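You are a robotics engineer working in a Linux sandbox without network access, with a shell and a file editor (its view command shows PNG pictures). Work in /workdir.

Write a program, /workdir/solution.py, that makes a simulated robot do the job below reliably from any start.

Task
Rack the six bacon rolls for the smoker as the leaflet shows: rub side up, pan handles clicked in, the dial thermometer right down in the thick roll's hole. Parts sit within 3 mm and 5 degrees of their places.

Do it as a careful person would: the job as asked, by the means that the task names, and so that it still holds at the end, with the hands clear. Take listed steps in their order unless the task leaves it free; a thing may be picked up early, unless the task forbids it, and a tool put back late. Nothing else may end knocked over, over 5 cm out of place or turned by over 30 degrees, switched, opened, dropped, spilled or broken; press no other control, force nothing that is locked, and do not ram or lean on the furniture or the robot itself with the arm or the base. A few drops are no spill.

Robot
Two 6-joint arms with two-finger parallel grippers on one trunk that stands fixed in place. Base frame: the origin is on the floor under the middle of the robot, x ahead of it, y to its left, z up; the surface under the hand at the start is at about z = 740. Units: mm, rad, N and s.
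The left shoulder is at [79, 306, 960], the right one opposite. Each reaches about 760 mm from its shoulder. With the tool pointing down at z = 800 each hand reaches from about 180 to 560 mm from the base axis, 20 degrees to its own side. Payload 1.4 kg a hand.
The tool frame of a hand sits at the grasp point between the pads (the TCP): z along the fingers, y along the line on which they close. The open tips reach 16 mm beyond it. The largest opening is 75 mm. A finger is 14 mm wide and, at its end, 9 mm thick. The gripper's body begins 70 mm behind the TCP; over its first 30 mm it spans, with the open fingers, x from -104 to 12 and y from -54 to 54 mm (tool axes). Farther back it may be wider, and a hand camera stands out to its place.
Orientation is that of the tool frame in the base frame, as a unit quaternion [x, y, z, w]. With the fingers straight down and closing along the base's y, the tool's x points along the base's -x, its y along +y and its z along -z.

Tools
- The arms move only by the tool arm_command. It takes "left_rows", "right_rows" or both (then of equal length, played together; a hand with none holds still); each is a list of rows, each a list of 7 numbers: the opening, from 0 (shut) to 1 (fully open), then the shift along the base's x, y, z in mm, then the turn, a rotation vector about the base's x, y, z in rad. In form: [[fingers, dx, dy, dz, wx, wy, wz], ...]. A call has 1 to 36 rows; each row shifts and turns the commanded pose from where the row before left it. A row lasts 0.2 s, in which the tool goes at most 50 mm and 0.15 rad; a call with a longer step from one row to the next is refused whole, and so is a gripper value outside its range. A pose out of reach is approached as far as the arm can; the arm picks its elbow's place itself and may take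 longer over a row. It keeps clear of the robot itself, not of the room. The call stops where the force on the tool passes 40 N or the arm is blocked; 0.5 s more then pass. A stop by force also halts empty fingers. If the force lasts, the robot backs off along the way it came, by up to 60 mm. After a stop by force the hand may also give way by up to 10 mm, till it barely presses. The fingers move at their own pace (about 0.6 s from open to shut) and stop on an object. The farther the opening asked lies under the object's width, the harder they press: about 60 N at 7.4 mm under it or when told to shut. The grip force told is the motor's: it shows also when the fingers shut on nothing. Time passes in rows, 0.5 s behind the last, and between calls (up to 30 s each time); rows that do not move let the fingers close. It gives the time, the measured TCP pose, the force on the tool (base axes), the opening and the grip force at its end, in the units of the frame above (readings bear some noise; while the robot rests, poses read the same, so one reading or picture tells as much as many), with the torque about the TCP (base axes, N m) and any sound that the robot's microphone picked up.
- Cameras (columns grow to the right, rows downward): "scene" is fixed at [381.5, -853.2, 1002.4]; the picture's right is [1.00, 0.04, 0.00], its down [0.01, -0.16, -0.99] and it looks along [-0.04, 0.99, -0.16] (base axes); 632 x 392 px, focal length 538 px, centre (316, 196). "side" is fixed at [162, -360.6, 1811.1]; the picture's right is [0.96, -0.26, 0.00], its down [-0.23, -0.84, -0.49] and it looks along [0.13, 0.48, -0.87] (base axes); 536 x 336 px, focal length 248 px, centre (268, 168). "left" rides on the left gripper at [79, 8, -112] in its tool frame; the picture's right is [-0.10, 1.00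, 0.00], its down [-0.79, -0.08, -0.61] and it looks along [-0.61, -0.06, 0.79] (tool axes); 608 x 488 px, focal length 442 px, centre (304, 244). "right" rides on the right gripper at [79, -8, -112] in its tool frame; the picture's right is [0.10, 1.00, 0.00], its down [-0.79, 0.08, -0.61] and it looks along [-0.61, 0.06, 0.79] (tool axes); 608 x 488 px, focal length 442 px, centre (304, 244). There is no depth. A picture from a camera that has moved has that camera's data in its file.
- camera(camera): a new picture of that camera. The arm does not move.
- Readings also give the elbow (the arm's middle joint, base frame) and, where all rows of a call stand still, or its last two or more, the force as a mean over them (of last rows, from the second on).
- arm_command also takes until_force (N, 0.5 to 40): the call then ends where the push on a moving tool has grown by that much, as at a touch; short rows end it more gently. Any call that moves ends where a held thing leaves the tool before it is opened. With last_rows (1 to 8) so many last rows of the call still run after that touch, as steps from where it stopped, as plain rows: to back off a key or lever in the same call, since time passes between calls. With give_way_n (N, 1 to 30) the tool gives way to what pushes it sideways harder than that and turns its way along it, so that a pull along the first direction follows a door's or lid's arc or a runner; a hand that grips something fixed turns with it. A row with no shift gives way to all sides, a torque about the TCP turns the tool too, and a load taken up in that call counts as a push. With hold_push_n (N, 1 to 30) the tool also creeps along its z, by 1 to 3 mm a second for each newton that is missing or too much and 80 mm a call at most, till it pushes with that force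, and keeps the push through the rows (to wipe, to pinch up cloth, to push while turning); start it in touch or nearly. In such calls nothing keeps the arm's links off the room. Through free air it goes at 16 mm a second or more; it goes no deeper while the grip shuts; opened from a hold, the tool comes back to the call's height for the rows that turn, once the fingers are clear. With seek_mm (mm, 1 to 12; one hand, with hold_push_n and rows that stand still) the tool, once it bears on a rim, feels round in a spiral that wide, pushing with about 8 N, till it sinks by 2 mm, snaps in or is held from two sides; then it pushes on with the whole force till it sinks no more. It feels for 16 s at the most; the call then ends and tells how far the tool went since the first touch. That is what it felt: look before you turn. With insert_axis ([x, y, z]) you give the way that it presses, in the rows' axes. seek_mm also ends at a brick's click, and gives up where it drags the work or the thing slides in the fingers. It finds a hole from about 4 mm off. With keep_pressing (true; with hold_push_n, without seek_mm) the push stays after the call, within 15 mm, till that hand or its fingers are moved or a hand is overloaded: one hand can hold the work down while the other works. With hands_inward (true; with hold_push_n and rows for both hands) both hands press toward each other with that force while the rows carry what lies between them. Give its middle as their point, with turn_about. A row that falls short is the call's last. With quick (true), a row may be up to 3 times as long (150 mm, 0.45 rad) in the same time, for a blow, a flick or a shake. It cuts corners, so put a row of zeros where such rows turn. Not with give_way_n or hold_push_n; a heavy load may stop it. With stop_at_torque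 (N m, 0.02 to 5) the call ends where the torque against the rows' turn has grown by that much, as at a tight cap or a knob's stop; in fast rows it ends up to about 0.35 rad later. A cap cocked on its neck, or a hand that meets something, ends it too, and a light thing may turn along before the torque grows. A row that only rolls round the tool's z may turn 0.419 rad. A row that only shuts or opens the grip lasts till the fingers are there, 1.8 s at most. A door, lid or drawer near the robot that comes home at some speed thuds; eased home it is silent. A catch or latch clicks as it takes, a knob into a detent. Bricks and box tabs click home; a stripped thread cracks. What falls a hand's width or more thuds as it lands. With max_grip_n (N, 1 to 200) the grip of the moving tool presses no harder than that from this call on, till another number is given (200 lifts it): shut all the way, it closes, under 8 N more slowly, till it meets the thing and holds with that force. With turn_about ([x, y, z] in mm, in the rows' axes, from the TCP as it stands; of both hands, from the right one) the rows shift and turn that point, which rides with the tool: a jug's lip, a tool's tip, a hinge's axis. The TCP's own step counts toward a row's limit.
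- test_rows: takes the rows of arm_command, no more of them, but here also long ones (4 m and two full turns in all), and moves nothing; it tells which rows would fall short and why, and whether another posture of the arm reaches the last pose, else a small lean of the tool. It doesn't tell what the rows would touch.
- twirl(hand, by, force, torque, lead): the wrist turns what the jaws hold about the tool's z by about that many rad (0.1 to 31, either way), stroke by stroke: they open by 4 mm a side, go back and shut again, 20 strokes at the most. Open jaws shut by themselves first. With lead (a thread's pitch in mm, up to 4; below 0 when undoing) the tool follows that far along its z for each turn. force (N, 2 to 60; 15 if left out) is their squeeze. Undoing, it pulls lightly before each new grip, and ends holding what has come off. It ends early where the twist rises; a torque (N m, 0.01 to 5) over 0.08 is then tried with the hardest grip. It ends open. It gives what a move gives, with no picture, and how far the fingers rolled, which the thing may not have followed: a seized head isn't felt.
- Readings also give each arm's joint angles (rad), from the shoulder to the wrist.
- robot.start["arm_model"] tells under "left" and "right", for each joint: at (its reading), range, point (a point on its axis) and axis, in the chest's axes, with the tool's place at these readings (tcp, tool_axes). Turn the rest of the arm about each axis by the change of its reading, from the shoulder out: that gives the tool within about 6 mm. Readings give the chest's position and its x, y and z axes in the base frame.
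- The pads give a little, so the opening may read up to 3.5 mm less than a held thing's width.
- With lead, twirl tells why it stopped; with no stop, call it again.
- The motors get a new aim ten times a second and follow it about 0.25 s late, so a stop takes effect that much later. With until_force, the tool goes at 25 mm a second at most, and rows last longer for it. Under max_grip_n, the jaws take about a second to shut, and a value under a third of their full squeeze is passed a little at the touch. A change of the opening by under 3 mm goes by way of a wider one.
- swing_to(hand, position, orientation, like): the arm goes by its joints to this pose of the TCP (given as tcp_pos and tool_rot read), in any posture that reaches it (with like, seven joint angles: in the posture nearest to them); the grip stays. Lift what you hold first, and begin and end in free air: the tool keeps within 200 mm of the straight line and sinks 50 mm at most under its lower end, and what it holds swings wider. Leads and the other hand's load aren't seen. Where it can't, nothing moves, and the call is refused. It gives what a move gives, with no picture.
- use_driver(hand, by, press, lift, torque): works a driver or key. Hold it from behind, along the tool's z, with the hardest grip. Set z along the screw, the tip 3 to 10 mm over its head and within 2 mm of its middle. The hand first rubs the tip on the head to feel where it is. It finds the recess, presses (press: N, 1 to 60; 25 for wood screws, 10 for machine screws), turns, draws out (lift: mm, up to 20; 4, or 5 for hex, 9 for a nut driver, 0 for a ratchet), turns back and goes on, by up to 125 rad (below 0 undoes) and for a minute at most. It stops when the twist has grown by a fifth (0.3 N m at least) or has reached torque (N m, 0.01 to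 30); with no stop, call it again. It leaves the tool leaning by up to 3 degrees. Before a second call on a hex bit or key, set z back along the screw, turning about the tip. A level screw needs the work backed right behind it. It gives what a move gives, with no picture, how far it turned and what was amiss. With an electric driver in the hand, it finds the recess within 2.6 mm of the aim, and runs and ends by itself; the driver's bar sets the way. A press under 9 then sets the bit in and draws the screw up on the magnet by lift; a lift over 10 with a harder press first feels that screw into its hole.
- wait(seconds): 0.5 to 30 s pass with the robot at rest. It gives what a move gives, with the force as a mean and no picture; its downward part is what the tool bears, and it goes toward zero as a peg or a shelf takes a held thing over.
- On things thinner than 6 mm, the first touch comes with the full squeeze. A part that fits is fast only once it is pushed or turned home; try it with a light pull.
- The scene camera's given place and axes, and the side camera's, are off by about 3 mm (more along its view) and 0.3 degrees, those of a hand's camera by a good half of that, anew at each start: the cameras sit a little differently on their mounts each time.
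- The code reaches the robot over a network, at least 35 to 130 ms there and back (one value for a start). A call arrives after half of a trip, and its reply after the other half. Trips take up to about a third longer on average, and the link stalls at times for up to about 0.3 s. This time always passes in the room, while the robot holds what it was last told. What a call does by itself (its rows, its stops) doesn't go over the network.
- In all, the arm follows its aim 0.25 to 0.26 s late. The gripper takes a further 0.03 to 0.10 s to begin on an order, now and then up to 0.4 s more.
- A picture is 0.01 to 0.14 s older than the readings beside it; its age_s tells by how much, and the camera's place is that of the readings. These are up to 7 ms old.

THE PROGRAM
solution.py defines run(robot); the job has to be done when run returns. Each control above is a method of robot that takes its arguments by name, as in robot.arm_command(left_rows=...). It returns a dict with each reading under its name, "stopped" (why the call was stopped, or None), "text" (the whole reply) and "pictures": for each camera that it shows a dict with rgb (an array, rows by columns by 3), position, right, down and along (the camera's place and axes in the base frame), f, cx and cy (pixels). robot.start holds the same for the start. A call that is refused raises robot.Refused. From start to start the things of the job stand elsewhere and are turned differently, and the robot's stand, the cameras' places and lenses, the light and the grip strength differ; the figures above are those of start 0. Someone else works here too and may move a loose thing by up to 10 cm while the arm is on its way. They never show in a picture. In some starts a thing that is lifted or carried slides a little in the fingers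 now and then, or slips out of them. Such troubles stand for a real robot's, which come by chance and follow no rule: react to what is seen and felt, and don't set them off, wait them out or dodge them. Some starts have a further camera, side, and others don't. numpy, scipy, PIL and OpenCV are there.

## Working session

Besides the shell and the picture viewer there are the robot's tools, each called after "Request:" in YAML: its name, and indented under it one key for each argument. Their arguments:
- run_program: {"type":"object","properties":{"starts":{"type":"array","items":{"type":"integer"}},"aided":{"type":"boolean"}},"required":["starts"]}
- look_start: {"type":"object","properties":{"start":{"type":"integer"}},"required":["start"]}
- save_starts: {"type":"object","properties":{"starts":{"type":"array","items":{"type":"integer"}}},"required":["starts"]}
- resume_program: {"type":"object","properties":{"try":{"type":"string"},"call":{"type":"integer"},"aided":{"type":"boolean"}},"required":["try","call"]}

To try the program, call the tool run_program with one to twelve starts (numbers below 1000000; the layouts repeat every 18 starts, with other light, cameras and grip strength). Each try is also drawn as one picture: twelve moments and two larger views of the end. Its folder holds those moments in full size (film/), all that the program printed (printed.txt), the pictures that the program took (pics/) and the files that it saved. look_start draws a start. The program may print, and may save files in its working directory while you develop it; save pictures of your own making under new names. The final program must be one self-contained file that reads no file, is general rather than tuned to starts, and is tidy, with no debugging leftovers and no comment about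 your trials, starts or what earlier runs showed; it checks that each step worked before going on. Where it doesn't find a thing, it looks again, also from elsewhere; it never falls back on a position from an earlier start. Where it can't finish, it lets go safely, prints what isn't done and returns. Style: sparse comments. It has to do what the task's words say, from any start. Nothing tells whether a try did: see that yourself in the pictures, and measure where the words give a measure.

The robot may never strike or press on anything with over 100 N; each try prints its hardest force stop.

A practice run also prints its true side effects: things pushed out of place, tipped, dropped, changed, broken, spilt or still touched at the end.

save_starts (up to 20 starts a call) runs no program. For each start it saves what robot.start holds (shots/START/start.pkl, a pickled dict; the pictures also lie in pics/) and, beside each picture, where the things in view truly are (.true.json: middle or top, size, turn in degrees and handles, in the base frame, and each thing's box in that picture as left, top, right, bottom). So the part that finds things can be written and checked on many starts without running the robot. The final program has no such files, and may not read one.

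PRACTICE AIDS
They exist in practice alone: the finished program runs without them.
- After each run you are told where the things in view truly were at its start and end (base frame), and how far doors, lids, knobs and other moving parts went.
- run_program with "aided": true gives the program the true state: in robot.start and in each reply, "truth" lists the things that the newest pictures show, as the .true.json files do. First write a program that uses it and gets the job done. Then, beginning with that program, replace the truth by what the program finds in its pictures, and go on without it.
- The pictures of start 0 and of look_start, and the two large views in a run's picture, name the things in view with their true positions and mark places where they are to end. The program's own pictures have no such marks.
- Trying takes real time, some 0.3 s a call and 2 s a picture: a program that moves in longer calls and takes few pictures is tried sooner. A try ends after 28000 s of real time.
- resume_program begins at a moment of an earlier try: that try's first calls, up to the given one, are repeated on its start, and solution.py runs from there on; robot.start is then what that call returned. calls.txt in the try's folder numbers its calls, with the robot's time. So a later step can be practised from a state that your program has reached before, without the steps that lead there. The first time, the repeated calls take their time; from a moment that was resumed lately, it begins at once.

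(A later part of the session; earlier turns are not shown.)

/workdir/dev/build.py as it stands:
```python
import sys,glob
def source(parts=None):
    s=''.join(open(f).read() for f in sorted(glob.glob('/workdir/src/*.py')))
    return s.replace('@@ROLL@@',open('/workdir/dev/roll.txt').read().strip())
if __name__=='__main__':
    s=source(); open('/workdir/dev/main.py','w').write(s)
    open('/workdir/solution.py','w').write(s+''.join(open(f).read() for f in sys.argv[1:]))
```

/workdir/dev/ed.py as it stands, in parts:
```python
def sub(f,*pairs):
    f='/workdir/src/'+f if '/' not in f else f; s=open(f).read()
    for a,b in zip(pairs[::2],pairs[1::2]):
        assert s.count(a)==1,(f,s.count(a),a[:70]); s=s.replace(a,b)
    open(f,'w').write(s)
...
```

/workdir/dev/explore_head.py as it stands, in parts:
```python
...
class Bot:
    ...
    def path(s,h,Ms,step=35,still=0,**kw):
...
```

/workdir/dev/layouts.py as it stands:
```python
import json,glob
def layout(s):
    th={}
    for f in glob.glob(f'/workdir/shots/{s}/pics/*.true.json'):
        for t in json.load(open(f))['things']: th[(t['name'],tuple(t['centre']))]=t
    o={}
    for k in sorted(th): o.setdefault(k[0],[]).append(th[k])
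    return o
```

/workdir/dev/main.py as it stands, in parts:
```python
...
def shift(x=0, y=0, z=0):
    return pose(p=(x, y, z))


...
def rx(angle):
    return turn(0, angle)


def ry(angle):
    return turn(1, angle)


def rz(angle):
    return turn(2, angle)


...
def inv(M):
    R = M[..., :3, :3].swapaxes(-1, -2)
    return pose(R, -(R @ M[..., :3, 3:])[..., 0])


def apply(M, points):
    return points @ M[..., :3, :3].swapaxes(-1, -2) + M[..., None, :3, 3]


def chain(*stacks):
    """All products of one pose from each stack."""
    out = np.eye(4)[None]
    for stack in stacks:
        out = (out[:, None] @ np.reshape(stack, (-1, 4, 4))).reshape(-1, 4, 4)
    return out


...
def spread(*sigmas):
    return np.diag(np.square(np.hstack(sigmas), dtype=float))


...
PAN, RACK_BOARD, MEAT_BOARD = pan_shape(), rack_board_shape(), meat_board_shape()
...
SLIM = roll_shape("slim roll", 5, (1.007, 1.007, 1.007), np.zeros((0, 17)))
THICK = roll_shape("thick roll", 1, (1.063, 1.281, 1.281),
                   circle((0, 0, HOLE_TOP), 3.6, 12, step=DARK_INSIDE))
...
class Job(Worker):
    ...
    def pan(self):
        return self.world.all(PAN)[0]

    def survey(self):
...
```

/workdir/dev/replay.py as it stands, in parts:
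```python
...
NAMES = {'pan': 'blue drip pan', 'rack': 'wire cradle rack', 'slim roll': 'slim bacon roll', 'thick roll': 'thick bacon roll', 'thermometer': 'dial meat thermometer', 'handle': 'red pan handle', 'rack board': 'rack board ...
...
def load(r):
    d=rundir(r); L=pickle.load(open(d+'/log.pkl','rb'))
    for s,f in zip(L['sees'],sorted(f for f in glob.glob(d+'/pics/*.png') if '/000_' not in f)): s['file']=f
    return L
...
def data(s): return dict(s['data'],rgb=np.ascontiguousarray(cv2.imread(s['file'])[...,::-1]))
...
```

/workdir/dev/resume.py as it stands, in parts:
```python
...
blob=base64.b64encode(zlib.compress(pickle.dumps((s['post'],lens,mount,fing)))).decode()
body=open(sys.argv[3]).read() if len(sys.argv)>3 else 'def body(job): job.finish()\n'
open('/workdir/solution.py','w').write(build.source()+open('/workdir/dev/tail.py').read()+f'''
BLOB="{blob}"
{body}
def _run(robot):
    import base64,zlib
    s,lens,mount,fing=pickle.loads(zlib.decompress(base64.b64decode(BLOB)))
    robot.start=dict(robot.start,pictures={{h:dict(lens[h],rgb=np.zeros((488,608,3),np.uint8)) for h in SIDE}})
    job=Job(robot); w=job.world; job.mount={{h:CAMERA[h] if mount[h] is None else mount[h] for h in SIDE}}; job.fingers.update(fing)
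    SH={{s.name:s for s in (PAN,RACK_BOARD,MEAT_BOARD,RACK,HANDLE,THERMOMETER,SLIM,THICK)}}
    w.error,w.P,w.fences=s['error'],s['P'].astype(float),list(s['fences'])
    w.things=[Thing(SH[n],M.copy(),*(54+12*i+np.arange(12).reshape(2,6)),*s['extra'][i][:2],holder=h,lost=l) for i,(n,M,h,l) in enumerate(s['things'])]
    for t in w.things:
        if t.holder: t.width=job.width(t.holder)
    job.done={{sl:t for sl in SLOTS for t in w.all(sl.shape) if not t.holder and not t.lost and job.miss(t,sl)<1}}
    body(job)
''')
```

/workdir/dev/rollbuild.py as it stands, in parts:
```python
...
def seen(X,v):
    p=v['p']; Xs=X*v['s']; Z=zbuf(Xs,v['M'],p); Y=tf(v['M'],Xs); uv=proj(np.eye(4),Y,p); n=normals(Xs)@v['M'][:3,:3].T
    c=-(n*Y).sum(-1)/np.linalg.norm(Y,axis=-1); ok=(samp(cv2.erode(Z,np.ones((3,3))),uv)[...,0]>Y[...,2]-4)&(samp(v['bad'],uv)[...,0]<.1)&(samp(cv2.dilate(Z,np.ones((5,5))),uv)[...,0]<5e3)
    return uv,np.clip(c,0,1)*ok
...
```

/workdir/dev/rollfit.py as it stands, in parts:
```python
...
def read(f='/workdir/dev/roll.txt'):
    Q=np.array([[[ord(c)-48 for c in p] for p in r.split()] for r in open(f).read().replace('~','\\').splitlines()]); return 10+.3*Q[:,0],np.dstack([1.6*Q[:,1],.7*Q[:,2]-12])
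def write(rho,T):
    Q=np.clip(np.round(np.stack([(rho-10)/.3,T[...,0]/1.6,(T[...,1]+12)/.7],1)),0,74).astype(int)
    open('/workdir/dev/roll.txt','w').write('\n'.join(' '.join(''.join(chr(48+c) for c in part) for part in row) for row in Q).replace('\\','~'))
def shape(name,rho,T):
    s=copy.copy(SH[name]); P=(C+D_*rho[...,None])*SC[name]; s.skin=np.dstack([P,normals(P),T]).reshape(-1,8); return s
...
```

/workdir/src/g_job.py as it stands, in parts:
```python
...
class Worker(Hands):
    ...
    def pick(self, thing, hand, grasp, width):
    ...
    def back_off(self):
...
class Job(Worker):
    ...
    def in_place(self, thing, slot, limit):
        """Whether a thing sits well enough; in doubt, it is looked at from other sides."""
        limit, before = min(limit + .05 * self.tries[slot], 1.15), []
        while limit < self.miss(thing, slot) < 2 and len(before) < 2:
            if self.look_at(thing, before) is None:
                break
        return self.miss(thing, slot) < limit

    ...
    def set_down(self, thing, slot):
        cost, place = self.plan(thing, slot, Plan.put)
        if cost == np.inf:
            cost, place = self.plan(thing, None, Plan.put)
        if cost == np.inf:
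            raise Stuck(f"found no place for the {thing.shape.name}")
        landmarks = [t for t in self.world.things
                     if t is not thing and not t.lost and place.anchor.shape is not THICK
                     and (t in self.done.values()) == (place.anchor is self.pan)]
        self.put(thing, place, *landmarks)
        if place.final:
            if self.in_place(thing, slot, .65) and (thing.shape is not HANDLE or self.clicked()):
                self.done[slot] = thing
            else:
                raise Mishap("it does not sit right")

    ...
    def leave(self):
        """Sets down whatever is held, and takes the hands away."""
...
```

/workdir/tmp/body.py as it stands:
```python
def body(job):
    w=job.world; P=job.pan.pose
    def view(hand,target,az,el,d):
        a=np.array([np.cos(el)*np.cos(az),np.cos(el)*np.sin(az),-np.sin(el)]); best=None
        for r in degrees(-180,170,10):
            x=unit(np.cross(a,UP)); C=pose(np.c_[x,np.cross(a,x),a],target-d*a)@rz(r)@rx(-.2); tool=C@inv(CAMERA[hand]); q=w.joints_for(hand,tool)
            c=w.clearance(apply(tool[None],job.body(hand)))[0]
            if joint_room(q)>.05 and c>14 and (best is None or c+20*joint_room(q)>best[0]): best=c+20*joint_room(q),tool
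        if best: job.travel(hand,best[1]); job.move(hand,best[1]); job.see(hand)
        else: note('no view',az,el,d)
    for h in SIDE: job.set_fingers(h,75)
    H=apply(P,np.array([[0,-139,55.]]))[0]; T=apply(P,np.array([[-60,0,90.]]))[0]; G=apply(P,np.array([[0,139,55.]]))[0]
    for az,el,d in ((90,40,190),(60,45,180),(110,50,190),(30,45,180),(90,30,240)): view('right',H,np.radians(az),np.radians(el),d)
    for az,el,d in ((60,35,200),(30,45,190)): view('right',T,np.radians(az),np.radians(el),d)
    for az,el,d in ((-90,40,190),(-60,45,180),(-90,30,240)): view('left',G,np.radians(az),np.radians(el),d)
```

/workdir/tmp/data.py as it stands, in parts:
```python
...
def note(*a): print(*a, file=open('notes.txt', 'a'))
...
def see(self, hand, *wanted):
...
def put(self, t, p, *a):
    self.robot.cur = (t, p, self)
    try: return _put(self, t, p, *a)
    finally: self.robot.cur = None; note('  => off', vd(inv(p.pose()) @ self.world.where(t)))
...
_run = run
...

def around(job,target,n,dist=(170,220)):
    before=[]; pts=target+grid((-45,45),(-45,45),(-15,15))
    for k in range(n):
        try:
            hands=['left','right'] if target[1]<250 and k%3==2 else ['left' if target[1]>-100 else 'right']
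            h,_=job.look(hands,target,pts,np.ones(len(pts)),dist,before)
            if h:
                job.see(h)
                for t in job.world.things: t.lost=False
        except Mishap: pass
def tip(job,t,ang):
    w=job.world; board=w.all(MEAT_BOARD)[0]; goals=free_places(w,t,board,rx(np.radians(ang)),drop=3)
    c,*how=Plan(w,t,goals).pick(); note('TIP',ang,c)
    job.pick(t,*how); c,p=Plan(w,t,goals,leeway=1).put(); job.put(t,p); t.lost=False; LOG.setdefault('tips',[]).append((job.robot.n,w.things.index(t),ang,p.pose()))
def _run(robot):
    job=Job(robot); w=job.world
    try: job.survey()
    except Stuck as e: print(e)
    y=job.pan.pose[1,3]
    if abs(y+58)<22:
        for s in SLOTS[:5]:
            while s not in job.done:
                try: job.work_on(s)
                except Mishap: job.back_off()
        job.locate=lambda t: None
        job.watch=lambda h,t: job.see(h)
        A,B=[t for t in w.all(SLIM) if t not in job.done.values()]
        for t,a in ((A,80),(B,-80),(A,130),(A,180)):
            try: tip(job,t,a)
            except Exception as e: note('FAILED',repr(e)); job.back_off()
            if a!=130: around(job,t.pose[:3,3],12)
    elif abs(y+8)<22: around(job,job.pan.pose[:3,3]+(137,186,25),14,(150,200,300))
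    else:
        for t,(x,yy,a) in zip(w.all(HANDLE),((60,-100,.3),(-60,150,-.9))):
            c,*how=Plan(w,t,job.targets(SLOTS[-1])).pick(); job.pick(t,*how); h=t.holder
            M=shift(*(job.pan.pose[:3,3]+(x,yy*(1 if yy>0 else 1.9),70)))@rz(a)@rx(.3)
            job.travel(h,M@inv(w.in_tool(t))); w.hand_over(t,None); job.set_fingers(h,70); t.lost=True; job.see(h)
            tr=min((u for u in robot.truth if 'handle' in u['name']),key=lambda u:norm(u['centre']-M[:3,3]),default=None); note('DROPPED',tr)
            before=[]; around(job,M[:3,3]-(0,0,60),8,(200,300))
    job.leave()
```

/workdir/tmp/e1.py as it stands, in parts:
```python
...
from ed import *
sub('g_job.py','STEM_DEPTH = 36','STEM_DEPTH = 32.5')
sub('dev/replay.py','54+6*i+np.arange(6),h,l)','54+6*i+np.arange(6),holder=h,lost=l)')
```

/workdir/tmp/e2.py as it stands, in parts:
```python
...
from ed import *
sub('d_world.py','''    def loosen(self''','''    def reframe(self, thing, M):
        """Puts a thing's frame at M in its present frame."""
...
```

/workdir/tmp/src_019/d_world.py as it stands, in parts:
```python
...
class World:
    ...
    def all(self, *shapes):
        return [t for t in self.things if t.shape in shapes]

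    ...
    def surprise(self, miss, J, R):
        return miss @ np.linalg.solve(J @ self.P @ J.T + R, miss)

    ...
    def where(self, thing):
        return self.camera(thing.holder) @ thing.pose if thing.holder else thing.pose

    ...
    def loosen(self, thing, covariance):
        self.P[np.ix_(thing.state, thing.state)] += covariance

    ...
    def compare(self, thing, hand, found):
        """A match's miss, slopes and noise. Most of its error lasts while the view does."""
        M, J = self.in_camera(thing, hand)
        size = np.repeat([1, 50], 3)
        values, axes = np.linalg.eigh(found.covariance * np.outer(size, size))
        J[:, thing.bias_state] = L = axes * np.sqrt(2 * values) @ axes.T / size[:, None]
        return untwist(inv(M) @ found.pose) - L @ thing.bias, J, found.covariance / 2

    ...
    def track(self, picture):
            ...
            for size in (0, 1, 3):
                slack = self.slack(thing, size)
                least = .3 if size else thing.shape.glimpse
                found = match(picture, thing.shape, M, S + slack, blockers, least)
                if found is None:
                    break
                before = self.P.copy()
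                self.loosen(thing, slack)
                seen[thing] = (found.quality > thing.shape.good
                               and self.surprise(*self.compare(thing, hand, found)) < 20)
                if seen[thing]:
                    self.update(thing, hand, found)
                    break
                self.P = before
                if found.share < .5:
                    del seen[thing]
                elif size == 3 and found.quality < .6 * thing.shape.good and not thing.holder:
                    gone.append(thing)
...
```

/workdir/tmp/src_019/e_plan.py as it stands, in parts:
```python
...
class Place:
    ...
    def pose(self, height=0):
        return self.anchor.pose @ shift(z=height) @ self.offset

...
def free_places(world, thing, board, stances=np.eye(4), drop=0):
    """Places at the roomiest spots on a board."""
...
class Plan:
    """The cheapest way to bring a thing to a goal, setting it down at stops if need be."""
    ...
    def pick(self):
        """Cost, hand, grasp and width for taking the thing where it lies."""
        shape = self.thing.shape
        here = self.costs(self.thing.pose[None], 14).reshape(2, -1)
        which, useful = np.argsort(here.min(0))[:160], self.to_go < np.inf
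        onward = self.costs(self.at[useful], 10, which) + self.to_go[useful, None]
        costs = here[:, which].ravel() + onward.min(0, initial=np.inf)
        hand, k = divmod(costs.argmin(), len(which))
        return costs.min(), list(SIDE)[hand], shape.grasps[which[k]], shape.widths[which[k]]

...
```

Request:
run_program:
  starts: [7,15,4]
  aided: true

```text
start 7: the program ran to its end; ended at 405 s after 264 calls; force stops 0; side effects: none; picture: runs/020_start7/film.png
truly, at the start (base frame, mm): blue drip pan middle [365.0, -58.0, 755.0], turned -90.0 degrees; wire cradle rack middle [271.0, -401.0, 763.0], turned -90.0 degrees; wire cradle rack middle [409.0, -401.0, 763.0], turned -90.0 degrees; slim bacon roll middle [279.0, 406.0, 766.0], turned -179.0 degrees; slim bacon roll middle [262.0, 268.0, 768.0], turned -91.0 degrees; slim bacon roll middle [268.0, 186.0, 768.0], turned -87.0 degrees; slim bacon roll middle [402.0, 191.0, 768.0], turned -90.0 degrees; slim bacon roll middle [401.0, 270.0, 768.0], turned -85.0 degrees; thick bacon roll middle [401.0, 353.0, 773.0], turned -89.0 degrees; dial meat thermometer middle [502.0, 187.0, 798.0], turned -88.0 degrees; red pan handle middle [506.0, -327.0, 795.0], turned 0.0 degrees; red pan handle middle [505.0, -477.0, 795.0], turned 0.0 degrees; rack board middle [369.0, -401.0, 758.0], turned -90.0 degrees; white meat board middle [364.0, 272.0, 780.0], turned -88.0 degrees
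truly, at the end (base frame, mm): blue drip pan middle [365.0, -58.0, 755.0], turned -90.0 degrees; wire cradle rack middle [426.0, -62.0, 757.0], turned 90.0 degrees; wire cradle rack middle [305.0, -59.0, 757.0], turned 90.0 degrees; slim bacon roll middle [346.0, 109.0, 761.0], turned 88.0 degrees; slim bacon roll middle [424.0, 11.0, 776.0], turned -90.0 degrees; slim bacon roll middle [426.0, -140.0, 776.0], turned -90.0 degrees; slim bacon roll middle [375.0, 236.0, 768.0], turned -78.0 degrees; slim bacon roll middle [427.0, -61.0, 776.0], turned -90.0 degrees; thick bacon roll middle [403.0, 354.0, 773.0], turned -89.0 degrees; dial meat thermometer middle [502.0, 187.0, 798.0], turned -88.0 degrees; red pan handle middle [506.0, -327.0, 795.0], turned 0.0 degrees; red pan handle middle [505.0, -477.0, 795.0], turned 0.0 degrees; rack board middle [369.0, -401.0, 758.0], turned -90.0 degrees; white meat board middle [364.0, 272.0, 780.0], turned -88.0 degrees
truly, parts that move: brown takeout box right front ear turns from 90 (shut) to 0 (open) degrees: -0 at the start, -0 to -0 on the way, -0 at the end; brown takeout box right inner wall turns from 90 (shut) to 0 (open) degrees: 0 at the start, 0 to 0 on the way, 0 at the end

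start 15: the program ran to its end; ended at 140 s after 70 calls; force stops 0; side effects: none; picture: runs/020_start15/film.png
truly, at the start (base frame, mm): blue drip pan middle [415.0, -8.0, 755.0], turned -90.0 degrees; wire cradle rack middle [320.0, -324.0, 763.0], turned -91.0 degrees; wire cradle rack middle [458.0, -328.0, 763.0], turned -91.0 degrees; slim bacon roll middle [361.0, 416.0, 768.0], turned 19.0 degrees; slim bacon roll middle [316.0, 317.0, 768.0], turned -98.0 degrees; slim bacon roll middle [312.0, 235.0, 768.0], turned -94.0 degrees; slim bacon roll middle [446.0, 224.0, 768.0], turned -97.0 degrees; slim bacon roll middle [454.0, 302.0, 768.0], turned -92.0 degrees; thick bacon roll middle [502.0, 415.0, 773.0], turned 132.0 degrees; dial meat thermometer middle [552.0, 178.0, 765.0], turned 86.0 degrees; red pan handle middle [556.0, -255.0, 795.0], turned -1.0 degrees; red pan handle middle [552.0, -405.0, 795.0], turned -1.0 degrees; rack board middle [418.0, -327.0, 758.0], turned -91.0 degrees; white meat board middle [418.0, 308.0, 780.0], turned -95.0 degrees
truly, at the end (base frame, mm): blue drip pan middle [415.0, -8.0, 755.0], turned -90.0 degrees; wire cradle rack middle [320.0, -324.0, 763.0], turned -91.0 degrees; wire cradle rack middle [458.0, -328.0, 763.0], turned -91.0 degrees; slim bacon roll middle [361.0, 416.0, 768.0], turned 19.0 degrees; slim bacon roll middle [316.0, 317.0, 768.0], turned -98.0 degrees; slim bacon roll middle [312.0, 235.0, 768.0], turned -94.0 degrees; slim bacon roll middle [446.0, 224.0, 768.0], turned -97.0 degrees; slim bacon roll middle [454.0, 302.0, 768.0], turned -92.0 degrees; thick bacon roll middle [502.0, 415.0, 773.0], turned 132.0 degrees; dial meat thermometer middle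 [552.0, 178.0, 765.0], turned 86.0 degrees; red pan handle middle [556.0, -255.0, 795.0], turned -1.0 degrees; red pan handle middle [552.0, -405.0, 795.0], turned -1.0 degrees; rack board middle [418.0, -327.0, 758.0], turned -91.0 degrees; white meat board middle [418.0, 308.0, 780.0], turned -95.0 degrees
truly, parts that move: smoker lid turns from 0 (shut) to 102 (open) degrees: -0 at the start, -0 to -0 on the way, -0 at the end; smoker chimney cap turns from 0 (shut) to 100 (open) degrees: 100 at the start, 100 to 100 on the way, 100 at the end; brown takeout box left front ear turns from 90 (shut) to 0 (open) degrees: -0 at the start, -0 to -0 on the way, -0 at the end
not found: thermometer

start 4: the program ran to its end; ended at 218 s after 94 calls; force stops 0; side effects: none; picture: runs/020_start4/film.png
truly, at the start (base frame, mm): blue drip pan middle [365.0, 42.0, 755.0], turned -90.0 degrees; wire cradle rack middle [279.0, -311.0, 763.0], turned -89.0 degrees; wire cradle rack middle [417.0, -308.0, 763.0], turned -89.0 degrees; slim bacon roll middle [285.0, 416.0, 768.0], turned -70.0 degrees; slim bacon roll middle [276.0, 342.0, 768.0], turned -92.0 degrees; slim bacon roll middle [281.0, 260.0, 768.0], turned -88.0 degrees; slim bacon roll middle [415.0, 262.0, 768.0], turned -91.0 degrees; slim bacon roll middle [415.0, 341.0, 768.0], turned -86.0 degrees; thick bacon roll middle [417.0, 424.0, 773.0], turned -90.0 degrees; dial meat thermometer middle [515.0, 256.0, 798.0], turned -89.0 degrees; red pan handle middle [511.0, -230.0, 795.0], turned 1.0 degrees; red pan handle middle [515.0, -380.0, 795.0], turned 1.0 degrees; rack board middle [377.0, -309.0, 758.0], turned -89.0 degrees; white meat board middle [378.0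, 344.0, 780.0], turned -89.0 degrees
truly, at the end (base frame, mm): blue drip pan middle [365.0, 42.0, 755.0], turned -90.0 degrees; wire cradle rack middle [279.0, -311.0, 763.0], turned -89.0 degrees; wire cradle rack middle [418.0, -308.0, 763.0], turned -89.0 degrees; slim bacon roll middle [285.0, 416.0, 768.0], turned -70.0 degrees; slim bacon roll middle [276.0, 342.0, 768.0], turned -92.0 degrees; slim bacon roll middle [281.0, 260.0, 768.0], turned -88.0 degrees; slim bacon roll middle [415.0, 262.0, 768.0], turned -91.0 degrees; slim bacon roll middle [415.0, 341.0, 768.0], turned -86.0 degrees; thick bacon roll middle [417.0, 424.0, 773.0], turned -90.0 degrees; dial meat thermometer middle [515.0, 256.0, 798.0], turned -89.0 degrees; red pan handle middle [294.0, 148.0, 759.0], turned 116.0 degrees; red pan handle middle [430.0, -202.0, 763.0], turned -80.0 degrees; white meat board middle [378.0, 344.0, 780.0], turned -89.0 degrees; rack board middle [377.0, -309.0, 758.0], turned -89.0 degrees
```

```bash
cd /workdir && python dev/track.py 020_start7; grep -h "TIP\|FAILED\|MISHAP\|DROPPED" runs/020_start*/notes.txt | cut -c1-200; python - <<'E'
import sys; sys.path.insert(0,'/workdir/dev')
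from replay import *
L=load('020_start7'); print([(a,b,c) for a,b,c,_ in L['tips']]); last=None
for s in L['sees']:
    if s['n']>130:
        o=[(tuple(map(int,t['centre'])),int(t['yaw']),t['tilt']) for t in s['truth'] if 'slim' in t['name'] and t['centre'][1]>60]
        if o!=last and len(o)==2: print(s['n'],o); last=o
E
```

```text
020_start7 #50 fr(-0,0;0) #80 nr(0,-1;0) #107 frr(-0,0;0) #123 fmr(1,0;0) #143 flr(2,0;0) #169 flr(-1,0;0) #185 fr(1,-4;0) #185 flr(-1,-9;0) #185 frr(1,-4;0) #185 fmr(2,-3;0)
DROPPED {'name': 'red pan handle', 'centre': [430.0, -202.0, 763.0], 'size': [19.0, 92.0, 82.0], 'yaw': -80.0, 'tilt': 80, 'foot_top_z': [737.0, 789.0]}
DROPPED {'name': 'red pan handle', 'centre': [294.0, 148.0, 759.0], 'size': [19.0, 92.0, 82.0], 'yaw': 116.0, 'tilt': 90, 'foot_top_z': [739.0, 779.0]}
MISHAP missed the rack
MISHAP it does not sit right
TIP 80 inf
MISHAP the arm met something
FAILED Mishap('the arm met something')
MISHAP out of reach
TIP -80 inf
MISHAP the hand met something
FAILED Mishap('the hand met something')
MISHAP out of reach
TIP 130 inf
MISHAP the arm met something
FAILED Mishap('the arm met something')
TIP 180 inf
MISHAP out of reach
FAILED Mishap('out of reach')
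MISHAP the hand does not get there
MISHAP out of reachTraceback (most recent call last):
  File "<stdin>", line 3, in <module>
KeyError: 'tips'
```

```bash
cd /workdir && grep -B9 -A8 "missed the rack" runs/020_start7/notes.txt | cut -c1-200; grep -B14 -A3 "not sit right" runs/020_start7/notes.txt | cut -c1-200; grep -n "^1[67][0-9]" runs/020_start7/calls.txt | cut -c1-60 | sed -n 6,14p; python - <<'E'
import sys; sys.path.insert(0,'/workdir/dev')
from replay import *
L=load('020_start7'); print([(n,r['right_gripper_width']) for n,_,kw,r in L['calls'] if 'max_grip_n' in kw][:4])
E
```

```text
     m#46 [ 0.   0.2  1.8  0.  -0.  -0.2] F [-0.6, -0.1, -0.2]
 #47 r 0.1s pan 0.99/0.0, rack1 0.92/0.4 (1.0,-0.1,-1.9;-0,-1)
 #50 r 0.1s pan 0.91/0.2, rack1 0.95/0.6
  => off [ 0.2 -0.6  0.   0.4  0.7 -0.1]
WORK_ON near rack
PICK rack0 right w=58 at [ 389.7 -420.8  750. ] z=[-0.0, -0.0, -1.0] y=[1.0, -0.05, -0.0]
 #52 r 0.2s rack0 0.95/0.6, handle0 0.98/0.2, rackB 0.84/0.2, handle1 0.95/0.2
 #54 r 0.3s rack0!! 0.26/0.5** (90.7,-5.4,0.6;-3,0)
 #56 r 0.2s 
MISHAP missed the rack
BACK_OFF 
WORK_ON near rack
LOCATE rack0
 #62 r 0.8s handle0 0.85/0.8, rackB 0.92/0.7, handle1 0.85/0.9, rack0 0.97/0.7
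PICK rack0 right w=58 at [ 299.7 -411.4  750. ] z=[-0.0, -0.0, -1.0] y=[1.0, -0.0, -0.0]
 #64 r 0.1s rack0 0.94/0.6
 #66 r 0.1s rack0 0.93/0.5
 #68 r 0.1s rack0 0.91/0.5
 #130 l 0.3s slim0 0.92/1.0 (-0.8,1.5,0.8;0,1)
 #132 l 0.1s slim0 0.93/1.0 (-0.8,1.4,0.8;0,1)
 #136 l 0.3s pan 0.69/0.1, slim0 0.94/1.0 (-0.8,1.6,1.1;-0,1)
PUT slim0 w=42.0 final=True at [424.7   2.6 775.9] z=[-0.0, -0.13, -0.99] intool [ 0.8 -0.4  9.2]
 #138 l 0.4s pan 0.77/0.2, slim0 0.93/1.0 (0.0,0.1,0.6;-0,-1), slim1 0.83/0.3, slim2 0.88/0.9, rack1 0.85/0.1
     m#139 [ 0.4 -0.1 10.7 -0.3 -0.2 -0.1] F [-0.2, -0.1, -1.2]
 #140 l 0.3s pan 0.75/0.2, slim0 0.94/1.0 (-0.1,0.4,1.3;-0,-1), slim2 0.89/0.8, rack1 0.87/0.1
     m#141 [ 0.5 -0.7  1.7 -0.3 -0.1 -0.1] F [-0.3, 0.5, -1.5]
     m#142 [ 0.8 -0.4  1.6  0.1  0.2  0. ] F [0.5, -0.9, 0.5]
 #143 l 0.3s pan 0.75/0.2, slim0 0.94/1.0 (-0.8,-0.4,1.2;-0,-1), slim2 0.92/0.8, rack1 0.87/0.1
 #146 l 0.3s pan 0.79/0.2, slim0 0.94/1.0, slim1 0.87/0.3, slim2 0.89/0.9, rack1 0.89/0.2
  => off [ 1.9  0.6  0.1 -0.5  0.2  0. ]
 #148 l 0.5s pan 0.88/0.2, slim0 0.91/1.0, slim1 0.85/0.8, slim2 0.90/0.9, slim3 0.86/0.4, meatB 0.96/0.3, ther 0.92/0.4, rack1 0.85/0.5
 #150 l 0.3s pan 0.90/0.5, slim0 0.76/1.0, slim1 0.65/0.4, slim2 0.75/0.6, rack0 0.94/0.5, rack1 0.87/0.4
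MISHAP it does not sit right
BACK_OFF 
WORK_ON far left roll
PICK slim0 right w=43 at [427.2   2.3 776. ] z=[0.0, 0.14, -0.99] y=[0.03, 0.99, 0.14]
165:165 279.8 s arm_command
166:166 280.9 s arm_command
167:167 281.0 s camera
168:168 282.3 s arm_command
169:169 282.5 s camera
170:170 283.8 s arm_command
171:171 286.5 s arm_command
172:172 286.6 s camera
173:173 291.1 s arm_command
[(34, 56.8), (58, 0.3), (70, 56.8), (95, 42.0)]
```

```bash
cd /workdir && python - <<'E'
import sys; sys.path.insert(0,'dev')
from ed import *
sub('d_world.py','''                seen[thing] = (found.quality > thing.shape.good
                               and self.surprise(*self.compare(thing, hand, found)) < 20)''','''                seen[thing] = bool(found.quality > thing.shape.good
                                   and self.surprise(*self.compare(thing, hand, found)) < 20)''')
sub('e_plan.py','''        which, useful = np.argsort(here.min(0))[:160], self.to_go < np.inf
''','''        which, useful = np.flatnonzero(here.min(0) < np.inf), self.to_go < np.inf
        if not len(which):
            return np.inf, None
''')
sub('g_job.py','self.in_place(thing, slot, .65)','self.in_place(thing, slot, .7)')
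s=open('tmp/data.py').read(); s=s[s.index('def around'):s.index('def _run(robot)')]
s=s.replace("    job.pick(t,*how); c,p=Plan(w,t,goals,leeway=1).put(); job.put(t,p)","    assert c<np.inf\n    job.pick(t,*how); c,p=Plan(w,t,goals,leeway=1).put()\n    if c==np.inf: c,p=Plan(w,t,free_places(w,t,board,rx(np.radians(ang+np.array([-15,15,-30,30]))),drop=8),leeway=1).put()\n    assert c<np.inf\n    job.put(t,p)").replace("drop=3","drop=7")
s+='''
def body(job):
    w=job.world
    job.locate=lambda t: None
    job.watch=lambda h,t: job.see(h)
    A,B=[t for t in w.all(SLIM) if t not in job.done.values()]
    for t,a in ((A,70),(B,-70),(A,130),(A,170)):
        try:
            tip(job,t,a)
            for k in range(2):
                around(job,t.pose[:3,3],1)
                if w.where(t)[2,2]<.9: w.loosen(t,spread(1,6,4,.3,.02,.05))
            around(job,t.pose[:3,3],9 if a!=130 else 5)
        except Exception as e: note('FAILED',repr(e)); job.back_off()
    job.leave()
'''
open('tmp/body.py','w').write(s)
E
dev/seg.sh 020_start7 169 172; python dev/resume.py 020_start7 170 tmp/body.py
```

```text
 #169 r pan 0.83/0.2, slim0 0.90/1 (0.9,-0.1,0.4;0,-1), slim2 0.91/0.6
 #172 r pan 0.88/0.2, slim0 0.92/0.9, slim2 0.92/0.8, meatB 0.97/0.2, ther 0.89/0.2, rack1 0.90/0.2
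 => off [-0.1 0.2 0.2 1.2 0.2 0.1]
TIP 80 inf
PICK slim3 left w=43 at [409.8 173. 767.4] z=[0.25, -0.01, -0.97] y=[0.03, 1, -0]
```

Request:
resume_program:
  try: "020_start7"
  call: 170
  aided: true

```text
start 7: the program ran to its end; ended at 281 s after 0 calls; force stops 0; side effects: none; picture: runs/021_start7/film.png
truly, at the start (base frame, mm): blue drip pan middle [365.0, -58.0, 755.0], turned -90.0 degrees; wire cradle rack middle [271.0, -401.0, 763.0], turned -90.0 degrees; wire cradle rack middle [409.0, -401.0, 763.0], turned -90.0 degrees; slim bacon roll middle [279.0, 406.0, 766.0], turned -179.0 degrees; slim bacon roll middle [262.0, 268.0, 768.0], turned -91.0 degrees; slim bacon roll middle [268.0, 186.0, 768.0], turned -87.0 degrees; slim bacon roll middle [402.0, 191.0, 768.0], turned -90.0 degrees; slim bacon roll middle [401.0, 270.0, 768.0], turned -85.0 degrees; thick bacon roll middle [401.0, 353.0, 773.0], turned -89.0 degrees; dial meat thermometer middle [502.0, 187.0, 798.0], turned -88.0 degrees; red pan handle middle [506.0, -327.0, 795.0], turned 0.0 degrees; red pan handle middle [505.0, -477.0, 795.0], turned 0.0 degrees; rack board middle [369.0, -401.0, 758.0], turned -90.0 degrees; white meat board middle [364.0, 272.0, 780.0], turned -88.0 degrees
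truly, at the end (base frame, mm): blue drip pan middle [365.0, -58.0, 755.0], turned -90.0 degrees; wire cradle rack middle [425.0, -57.0, 757.0], turned 90.0 degrees; wire cradle rack middle [304.0, -61.0, 757.0], turned 91.0 degrees; slim bacon roll middle [279.0, 406.0, 766.0], turned -179.0 degrees; slim bacon roll middle [425.0, 19.0, 776.0], turned -89.0 degrees; slim bacon roll middle [424.0, -135.0, 776.0], turned -90.0 degrees; slim bacon roll middle [402.0, 191.0, 768.0], turned -90.0 degrees; slim bacon roll middle [425.0, -57.0, 776.0], turned -89.0 degrees; thick bacon roll middle [401.0, 353.0, 773.0], turned -89.0 degrees; dial meat thermometer middle [502.0, 187.0, 798.0], turned -88.0 degrees; red pan handle middle [506.0, -327.0, 795.0], turned 0.0 degrees; red pan handle middle [505.0, -477.0, 795.0], turned 0.0 degrees; white meat board middle [364.0, 272.0, 780.0], turned -88.0 degrees; leaflet middle [667.0, -76.0, 873.0], turned -88.0 degrees; plywood work board middle [549.0, -130.0, 586.0], turned -91.0 degrees; brown takeout box right front ear middle [400.0, -192.0, 441.0], turned to -0.0 degrees (shut 90.0, open 0.0)
truly, parts that move: brown takeout box right front ear turns from 90 (shut) to 0 (open) degrees: -0 at the start, -0 to -0 on the way, -0 at the end; brown takeout box right inner wall turns from 90 (shut) to 0 (open) degrees: 0 at the start, 0 to 0 on the way, 0 at the end
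Traceback (most recent call last):
  File "solution.py", line 1940, in run
    try: _run(Tap(robot))
         ~~~~^^^^^^^^^^^^
  File "solution.py", line 1990, in _run
    body(job)
    ~~~~^^^^^
  File "solution.py", line 1968, in body
    A,B=[t for t in w.all(SLIM) if t not in job.done.values()]
    ^^^
ValueError: too many values to unpack (expected 2)
```

```bash
cd /workdir && sed -i 's/A,B=\[t for t in w.all(SLIM) if t not in job.done.values()\]/A,B=[t for t in w.all(SLIM) if t.pose[1,3]>100]/' tmp/body.py && python dev/resume.py 020_start7 173 tmp/body.py
```

```text
(no output)
```

Request:
resume_program:
  try: "020_start7"
  call: 173
  aided: true

```text
start 7: the program ran to its end; ended at 334 s after 26 calls; force stops 0; side effects: none; picture: runs/022_start7/film.png
truly, at the start (base frame, mm): blue drip pan middle [365.0, -58.0, 755.0], turned -90.0 degrees; wire cradle rack middle [271.0, -401.0, 763.0], turned -90.0 degrees; wire cradle rack middle [409.0, -401.0, 763.0], turned -90.0 degrees; slim bacon roll middle [279.0, 406.0, 766.0], turned -179.0 degrees; slim bacon roll middle [262.0, 268.0, 768.0], turned -91.0 degrees; slim bacon roll middle [268.0, 186.0, 768.0], turned -87.0 degrees; slim bacon roll middle [402.0, 191.0, 768.0], turned -90.0 degrees; slim bacon roll middle [401.0, 270.0, 768.0], turned -85.0 degrees; thick bacon roll middle [401.0, 353.0, 773.0], turned -89.0 degrees; dial meat thermometer middle [502.0, 187.0, 798.0], turned -88.0 degrees; red pan handle middle [506.0, -327.0, 795.0], turned 0.0 degrees; red pan handle middle [505.0, -477.0, 795.0], turned 0.0 degrees; rack board middle [369.0, -401.0, 758.0], turned -90.0 degrees; white meat board middle [364.0, 272.0, 780.0], turned -88.0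 degrees
truly, at the end (base frame, mm): blue drip pan middle [365.0, -58.0, 755.0], turned -90.0 degrees; wire cradle rack middle [425.0, -57.0, 757.0], turned 90.0 degrees; wire cradle rack middle [304.0, -61.0, 757.0], turned 91.0 degrees; slim bacon roll middle [492.0, 275.0, 768.0], turned 2.0 degrees; slim bacon roll middle [425.0, 19.0, 776.0], turned -89.0 degrees; slim bacon roll middle [424.0, -135.0, 776.0], turned -90.0 degrees; slim bacon roll middle [402.0, 191.0, 768.0], turned -90.0 degrees; slim bacon roll middle [425.0, -57.0, 776.0], turned -89.0 degrees; thick bacon roll middle [401.0, 353.0, 773.0], turned -89.0 degrees; dial meat thermometer middle [502.0, 187.0, 798.0], turned -88.0 degrees; red pan handle middle [506.0, -327.0, 795.0], turned 0.0 degrees; red pan handle middle [505.0, -477.0, 795.0], turned 0.0 degrees; rack board middle [369.0, -401.0, 758.0], turned -90.0 degrees; white meat board middle [364.0, 272.0, 780.0], turned -88.0 degrees
truly, parts that move: brown takeout box right front ear turns from 90 (shut) to 0 (open) degrees: -0 at the start, -0 to -0 on the way, -0 at the end
```

```bash
cd /workdir && grep -v "m#" runs/022_start7/notes.txt | cut -c1-150 | head -40; python - <<'E'
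import sys; sys.path.insert(0,'/workdir/dev')
from replay import *
L=load('022_start7'); last=None
for s in L['sees']:
    o=[(tuple(map(int,t['centre'])),int(t['yaw']),t['tilt']) for t in s['truth'] if 'slim' in t['name'] and t['centre'][1]>220]
    if o!=last: print(s['n'],o); last=o
E
```

```text
TIP 70 inf
FAILED AssertionError()
BACK_OFF 
TIP -70 24.853027455150425
PICK slim4 left w=41 at [291.5 393.2 768.9] z=[0.47, 0.09, -0.88] y=[-0.87, -0.08, -0.48]
 #3 l 0.2s slim4 0.80/1.0 (-1.4,1.1,1.9;-0,1)
 #5 l 0.2s thick 0.71/0.3 (0.3,1.7,-0.2;1,1), slim4 0.80/1.0 (-1.3,1.1,1.7;-0,1)
 #7 l 0.3s thick 0.67/0.3 (0.3,1.8,-0.1;1,1), slim4 0.75/1.0 (-1.3,1.1,1.7;-0,1)
 #10 l 0.2s thick 0.77/0.2 (0.3,1.8,-0.2;1,1), slim4 0.75/1.0 (-0.6,1.0,2.9;0,1)
PUT slim4 w=43.6 final=False at [478.2 257.7 779.7] z=[0.62, -0.25, -0.75] intool [-0.1 -0.7  8.9]
 #13 l 0.3s pan 0.99/0.0, slim4 0.69/1.0 (-0.4,2.6,0.1;-3,1)
 #15 l 0.3s pan 0.99/0.0, slim4 0.70/1.0 (-0.5,1.9,0.5;-1,1)
 #17 l 0.2s slim4 0.69/0.9 (-1.1,2.0,-0.6;-1,0)
 #19 l 0.2s slim4 0.71/0.8 (-0.8,1.8,-0.2;-1,0)
 #22 l 0.4s pan 1.00/0.1, thick 0.69/0.2 (0.4,1.9,-0.2;1,1), slim4!! 0.33/1.0** (-23.8,1.6,12.9;-0,70)
  => off [ 0.  -0.8  0.8  0.   0.2 -0.1]
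TIP 130 inf
FAILED AssertionError()
BACK_OFF 
TIP 170 inf
FAILED AssertionError()
BACK_OFF 
BACK_OFF 
3 [((279, 406, 766), -179, 10)]
10 [((276, 405, 793), -179, 10)]
13 [((469, 275, 820), 5, 68)]
15 [((468, 276, 819), 3, 69)]
17 [((469, 275, 789), 3, 70)]
19 [((469, 275, 781), 3, 70)]
22 [((492, 275, 768), 2, 0)]
```

```bash
cd /workdir && python - <<'E'
import sys; sys.path.insert(0,'/workdir/dev')
from replay import *
from layouts import layout
for s in range(18):
    o=layout(s); b=o[NAMES['meat board']][0]; B=inv(shift(*b['centre'][:2],740)@rz(np.radians(b['yaw']+90))); out=[]
    for n in ('slim roll','thick roll','thermometer','handle','rack'):
        for t in o[NAMES[n]]:
            p=apply(B,np.array([t['centre']]))[0]
            if t['tilt']>1 or (n.endswith('roll') and (p[1]>95 or abs((t['yaw']-b['yaw']+180)%360-180)>8)): out.append(f"{n[:5]}({p[0]:.0f},{p[1]:.0f},{p[2]:.0f}) y{t['yaw']+90:.0f} t{t['tilt']}")
    print(s,' '.join(out))
for k in ('leaflet',):
    L=load('020_start15'); print([t for s in L['sees'] for t in s['truth'] if t['name']==k][:1])
    L=load('019_start7'); print([t for s in L['sees'] for t in s['truth'] if t['name']==k][:1])
E
```

```text
0 slim (-91,135,26) y80 t11 thick(111,155,27) y12 t39
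1 slim (-135,117,28) y11 t0 thick(58,159,27) y26 t24
2 slim (-117,116,28) y-54 t0 thick(81,140,30) y-84 t9
3 slim (-85,107,28) y78 t0
4 slim (-92,74,28) y20 t0
5 slim (-110,146,24) y47 t10 thick(85,146,29) y215 t10
6 thick(86,122,33) y86 t0
7 slim (-80,137,26) y-89 t10
8 slim (-108,98,28) y-4 t0 thick(81,148,29) y59 t8
9 slim (-97,136,25) y214 t14
10 thick(66,159,23) y-17 t0
11 slim (-132,114,28) y27 t0 thick(60,143,30) y87 t9
12 slim (-70,174,20) y78 t3 thick(110,172,27) y173 t77
13 slim (-81,94,28) y56 t0 thick(62,105,33) y-11 t0
14 slim (-132,85,28) y169 t0 thick(64,165,27) y33 t21
15 slim (-66,103,28) y109 t0 thick(74,114,33) y222 t0 therm(145,-118,25) y176 t94
16 slim (-111,131,27) y250 t12 thick(113,172,27) y-13 t77
17 slim (-68,108,28) y84 t0 thick(81,111,33) y-76 t0
[{'name': 'leaflet', 'centre': [714.0, 82.0, 873.0], 'size': [420.0, 193.0, 265.0], 'yaw': -93.0, 'tilt': 0, 'foot_top_z': [740.0, 1005.0]}]
[{'name': 'leaflet', 'centre': [667.0, -76.0, 873.0], 'size': [420.0, 193.0, 265.0], 'yaw': -88.0, 'tilt': 0, 'foot_top_z': [740.0, 1005.0]}]
```

```bash
cd /workdir && python - <<'E'
s=open('tmp/body.py').read(); s=s[:s.index('def tip')]
s+='''
def _run(robot):
    job=Job(robot); w=job.world
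    try: job.survey()
    except Stuck as e: print(e)
    if abs(job.pan.pose[1,3]-42)>22:
        around(job,w.all(THICK)[0].pose[:3,3],16,(160,200,250))
    else:
        job.locate=lambda t: None
        t=max(w.all(SLIM),key=lambda t:t.pose[1,3]); board=w.all(MEAT_BOARD)[0]
        goals=free_places(w,t,board,chain(ry(np.radians([-66,66,-58,58,-50,50])),rx(np.pi)),drop=20)
        for p in goals: p.cost=40*p.offset[2,2]+40
        c,*how=Plan(w,t,goals).pick(); note('TIP',c); assert c<np.inf
        job.pick(t,*how); c,p=Plan(w,t,goals).put(); note('TIP',c,p.offset[2,2]); assert c<np.inf
        job.put(t,p); t.lost=True; around(job,t.pose[:3,3]*(1,1,0)+(0,0,768),14,(160,200,250))
    job.leave()
'''
open('tmp/data.py','w').write(open('dev/tail.py').read()+s)
E
python dev/build.py tmp/data.py
```

```text
(no output)
```

Request:
run_program:
  starts: [12,16,10]
  aided: true

```text
start 12: the program ran to its end; ended at 121 s after 44 calls; force stops 0; side effects: none; picture: runs/023_start12/film.png
truly, at the start (base frame, mm): blue drip pan middle [415.0, -8.0, 755.0], turned -90.0 degrees; wire cradle rack middle [334.0, -313.0, 763.0], turned -90.0 degrees; wire cradle rack middle [472.0, -312.0, 763.0], turned -90.0 degrees; slim bacon roll middle [347.0, 488.0, 760.0], turned -12.0 degrees; slim bacon roll middle [321.0, 313.0, 768.0], turned -91.0 degrees; slim bacon roll middle [327.0, 231.0, 768.0], turned -87.0 degrees; slim bacon roll middle [461.0, 236.0, 768.0], turned -90.0 degrees; slim bacon roll middle [460.0, 315.0, 768.0], turned -85.0 degrees; thick bacon roll middle [527.0, 493.0, 767.0], turned 83.0 degrees; dial meat thermometer middle [561.0, 232.0, 798.0], turned -88.0 degrees; red pan handle middle [568.0, -237.0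, 795.0], turned 0.0 degrees; red pan handle middle [568.0, -387.0, 795.0], turned 0.0 degrees; rack board middle [432.0, -312.0, 758.0], turned -90.0 degrees; white meat board middle [423.0, 317.0, 780.0], turned -88.0 degrees
truly, at the end (base frame, mm): blue drip pan middle [415.0, -8.0, 755.0], turned -90.0 degrees; wire cradle rack middle [334.0, -313.0, 763.0], turned -90.0 degrees; wire cradle rack middle [472.0, -312.0, 763.0], turned -90.0 degrees; slim bacon roll middle [347.0, 488.0, 760.0], turned -12.0 degrees; slim bacon roll middle [321.0, 313.0, 768.0], turned -91.0 degrees; slim bacon roll middle [327.0, 231.0, 768.0], turned -87.0 degrees; slim bacon roll middle [461.0, 236.0, 768.0], turned -90.0 degrees; slim bacon roll middle [460.0, 315.0, 768.0], turned -85.0 degrees; thick bacon roll middle [527.0, 493.0, 767.0], turned 83.0 degrees; dial meat thermometer middle [561.0, 232.0, 798.0], turned -88.0 degrees; red pan handle middle [568.0, -237.0, 795.0], turned 0.0 degrees; red pan handle middle [568.0, -387.0, 795.0], turned 0.0 degrees; white meat board middle [423.0, 317.0, 780.0], turned -88.0 degrees; rack board middle [432.0, -312.0, 758.0], turned -90.0 degrees
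truly, parts that move: smoker lid turns from 0 (shut) to 102 (open) degrees: -0 at the start, -0 to -0 on the way, -0 at the end

start 16: the program ran to its end; ended at 120 s after 40 calls; force stops 0; side effects: none; picture: runs/023_start16/film.png
truly, at the start (base frame, mm): blue drip pan middle [515.0, 92.0, 755.0], turned -90.0 degrees; wire cradle rack middle [415.0, -264.0, 763.0], turned -89.0 degrees; wire cradle rack middle [553.0, -262.0, 763.0], turned -89.0 degrees; slim bacon roll middle [397.0, 522.0, 767.0], turned 160.0 degrees; slim bacon roll middle [413.0, 392.0, 768.0], turned -90.0 degrees; slim bacon roll middle [420.0, 311.0, 768.0], turned -86.0 degrees; slim bacon roll middle [554.0, 317.0, 768.0], turned -89.0 degrees; slim bacon roll middle [552.0, 396.0, 768.0], turned -84.0 degrees; thick bacon roll middle [619.0, 575.0, 767.0], turned -103.0 degrees; dial meat thermometer middle [654.0, 314.0, 798.0], turned -87.0 degrees; red pan handle middle [647.0, -185.0, 795.0], turned 1.0 degrees; red pan handle middle [650.0, -335.0, 795.0], turned 1.0 degrees; white meat board middle [515.0, 397.0, 780.0], turned -87.0 degrees; rack board middle [513.0, -262.0, 758.0], turned -89.0 degrees
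truly, at the end (base frame, mm): blue drip pan middle [515.0, 92.0, 755.0], turned -90.0 degrees; wire cradle rack middle [415.0, -264.0, 763.0], turned -89.0 degrees; wire cradle rack middle [553.0, -262.0, 763.0], turned -89.0 degrees; slim bacon roll middle [397.0, 522.0, 767.0], turned 160.0 degrees; slim bacon roll middle [413.0, 392.0, 768.0], turned -90.0 degrees; slim bacon roll middle [420.0, 311.0, 768.0], turned -86.0 degrees; slim bacon roll middle [554.0, 317.0, 768.0], turned -89.0 degrees; slim bacon roll middle [552.0, 396.0, 768.0], turned -84.0 degrees; thick bacon roll middle [619.0, 575.0, 767.0], turned -103.0 degrees; dial meat thermometer middle [654.0, 314.0, 798.0], turned -87.0 degrees; red pan handle middle [647.0, -185.0, 795.0], turned 1.0 degrees; red pan handle middle [650.0, -335.0, 795.0], turned 1.0 degrees; rack board middle [513.0, -262.0, 758.0], turned -89.0 degrees
truly, parts that move: smoker lid turns from 0 (shut) to 102 (open) degrees: -0 at the start, -0 to -0 on the way, -0 at the end; smoker chimney cap turns from 0 (shut) to 100 (open) degrees: 100 at the start, 100 to 100 on the way, 100 at the end
not found: thick roll
Traceback (most recent call last):
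  File "solution.py", line 1940, in run
    try: _run(Tap(robot))
         ~~~~^^^^^^^^^^^^
  File "solution.py", line 1959, in _run
    around(job,w.all(THICK)[0].pose[:3,3],16,(160,200,250))
               ~~~~~~~~~~~~^^^
IndexError: list index out of range

start 10: the program ran to its end; ended at 83 s after 42 calls; force stops 0; side effects: none; picture: runs/023_start10/film.png
truly, at the start (base frame, mm): blue drip pan middle [365.0, 42.0, 755.0], turned -90.0 degrees; wire cradle rack middle [272.0, -282.0, 763.0], turned -87.0 degrees; wire cradle rack middle [410.0, -275.0, 763.0], turned -87.0 degrees; slim bacon roll middle [272.0, 446.0, 768.0], turned -91.0 degrees; slim bacon roll middle [266.0, 365.0, 768.0], turned -96.0 degrees; slim bacon roll middle [264.0, 283.0, 768.0], turned -92.0 degrees; slim bacon roll middle [397.0, 274.0, 768.0], turned -95.0 degrees; slim bacon roll middle [404.0, 353.0, 768.0], turned -90.0 degrees; thick bacon roll middle [441.0, 513.0, 763.0], turned -107.0 degrees; dial meat thermometer middle [497.0, 261.0, 798.0], turned -93.0 degrees; red pan handle middle [502.0, -196.0, 795.0], turned 3.0 degrees; red pan handle middle [509.0, -346.0, 795.0], turned 3.0 degrees; rack board middle [370.0, -277.0, 758.0], turned -87.0 degrees; white meat board middle [367.0, 358.0, 780.0], turned -93.0 degrees
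truly, at the end (base frame, mm): blue drip pan middle [365.0, 42.0, 755.0], turned -90.0 degrees; wire cradle rack middle [272.0, -282.0, 763.0], turned -87.0 degrees; wire cradle rack middle [410.0, -275.0, 763.0], turned -87.0 degrees; slim bacon roll middle [272.0, 446.0, 768.0], turned -91.0 degrees; slim bacon roll middle [266.0, 365.0, 768.0], turned -96.0 degrees; slim bacon roll middle [264.0, 283.0, 768.0], turned -92.0 degrees; slim bacon roll middle [397.0, 274.0, 768.0], turned -95.0 degrees; slim bacon roll middle [404.0, 353.0, 768.0], turned -90.0 degrees; thick bacon roll middle [441.0, 513.0, 763.0], turned -107.0 degrees; dial meat thermometer middle [497.0, 261.0, 798.0], turned -93.0 degrees; red pan handle middle [502.0, -196.0, 795.0], turned 3.0 degrees; red pan handle middle [509.0, -346.0, 795.0], turned 3.0 degrees; rack board middle [370.0, -277.0, 758.0], turned -87.0 degrees; leaflet middle [670.0, -4.0, 873.0], turned -90.0 degrees; white meat board middle [367.0, 358.0, 780.0], turned -93.0 degrees
truly, parts that move: smoker lid turns from 0 (shut) to 102 (open) degrees: -0 at the start, -0 to -0 on the way, -0 at the end; smoker chimney cap turns from 0 (shut) to 100 (open) degrees: 100 at the start, 100 to 100 on the way, 100 at the end
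Traceback (most recent call last):
  File "solution.py", line 1940, in run
    try: _run(Tap(robot))
         ~~~~^^^^^^^^^^^^
  File "solution.py", line 1965, in _run
    c,*how=Plan(w,t,goals).pick(); note('TIP',c); assert c<np.inf
                                                         ^^^^^^^^
AssertionError
```

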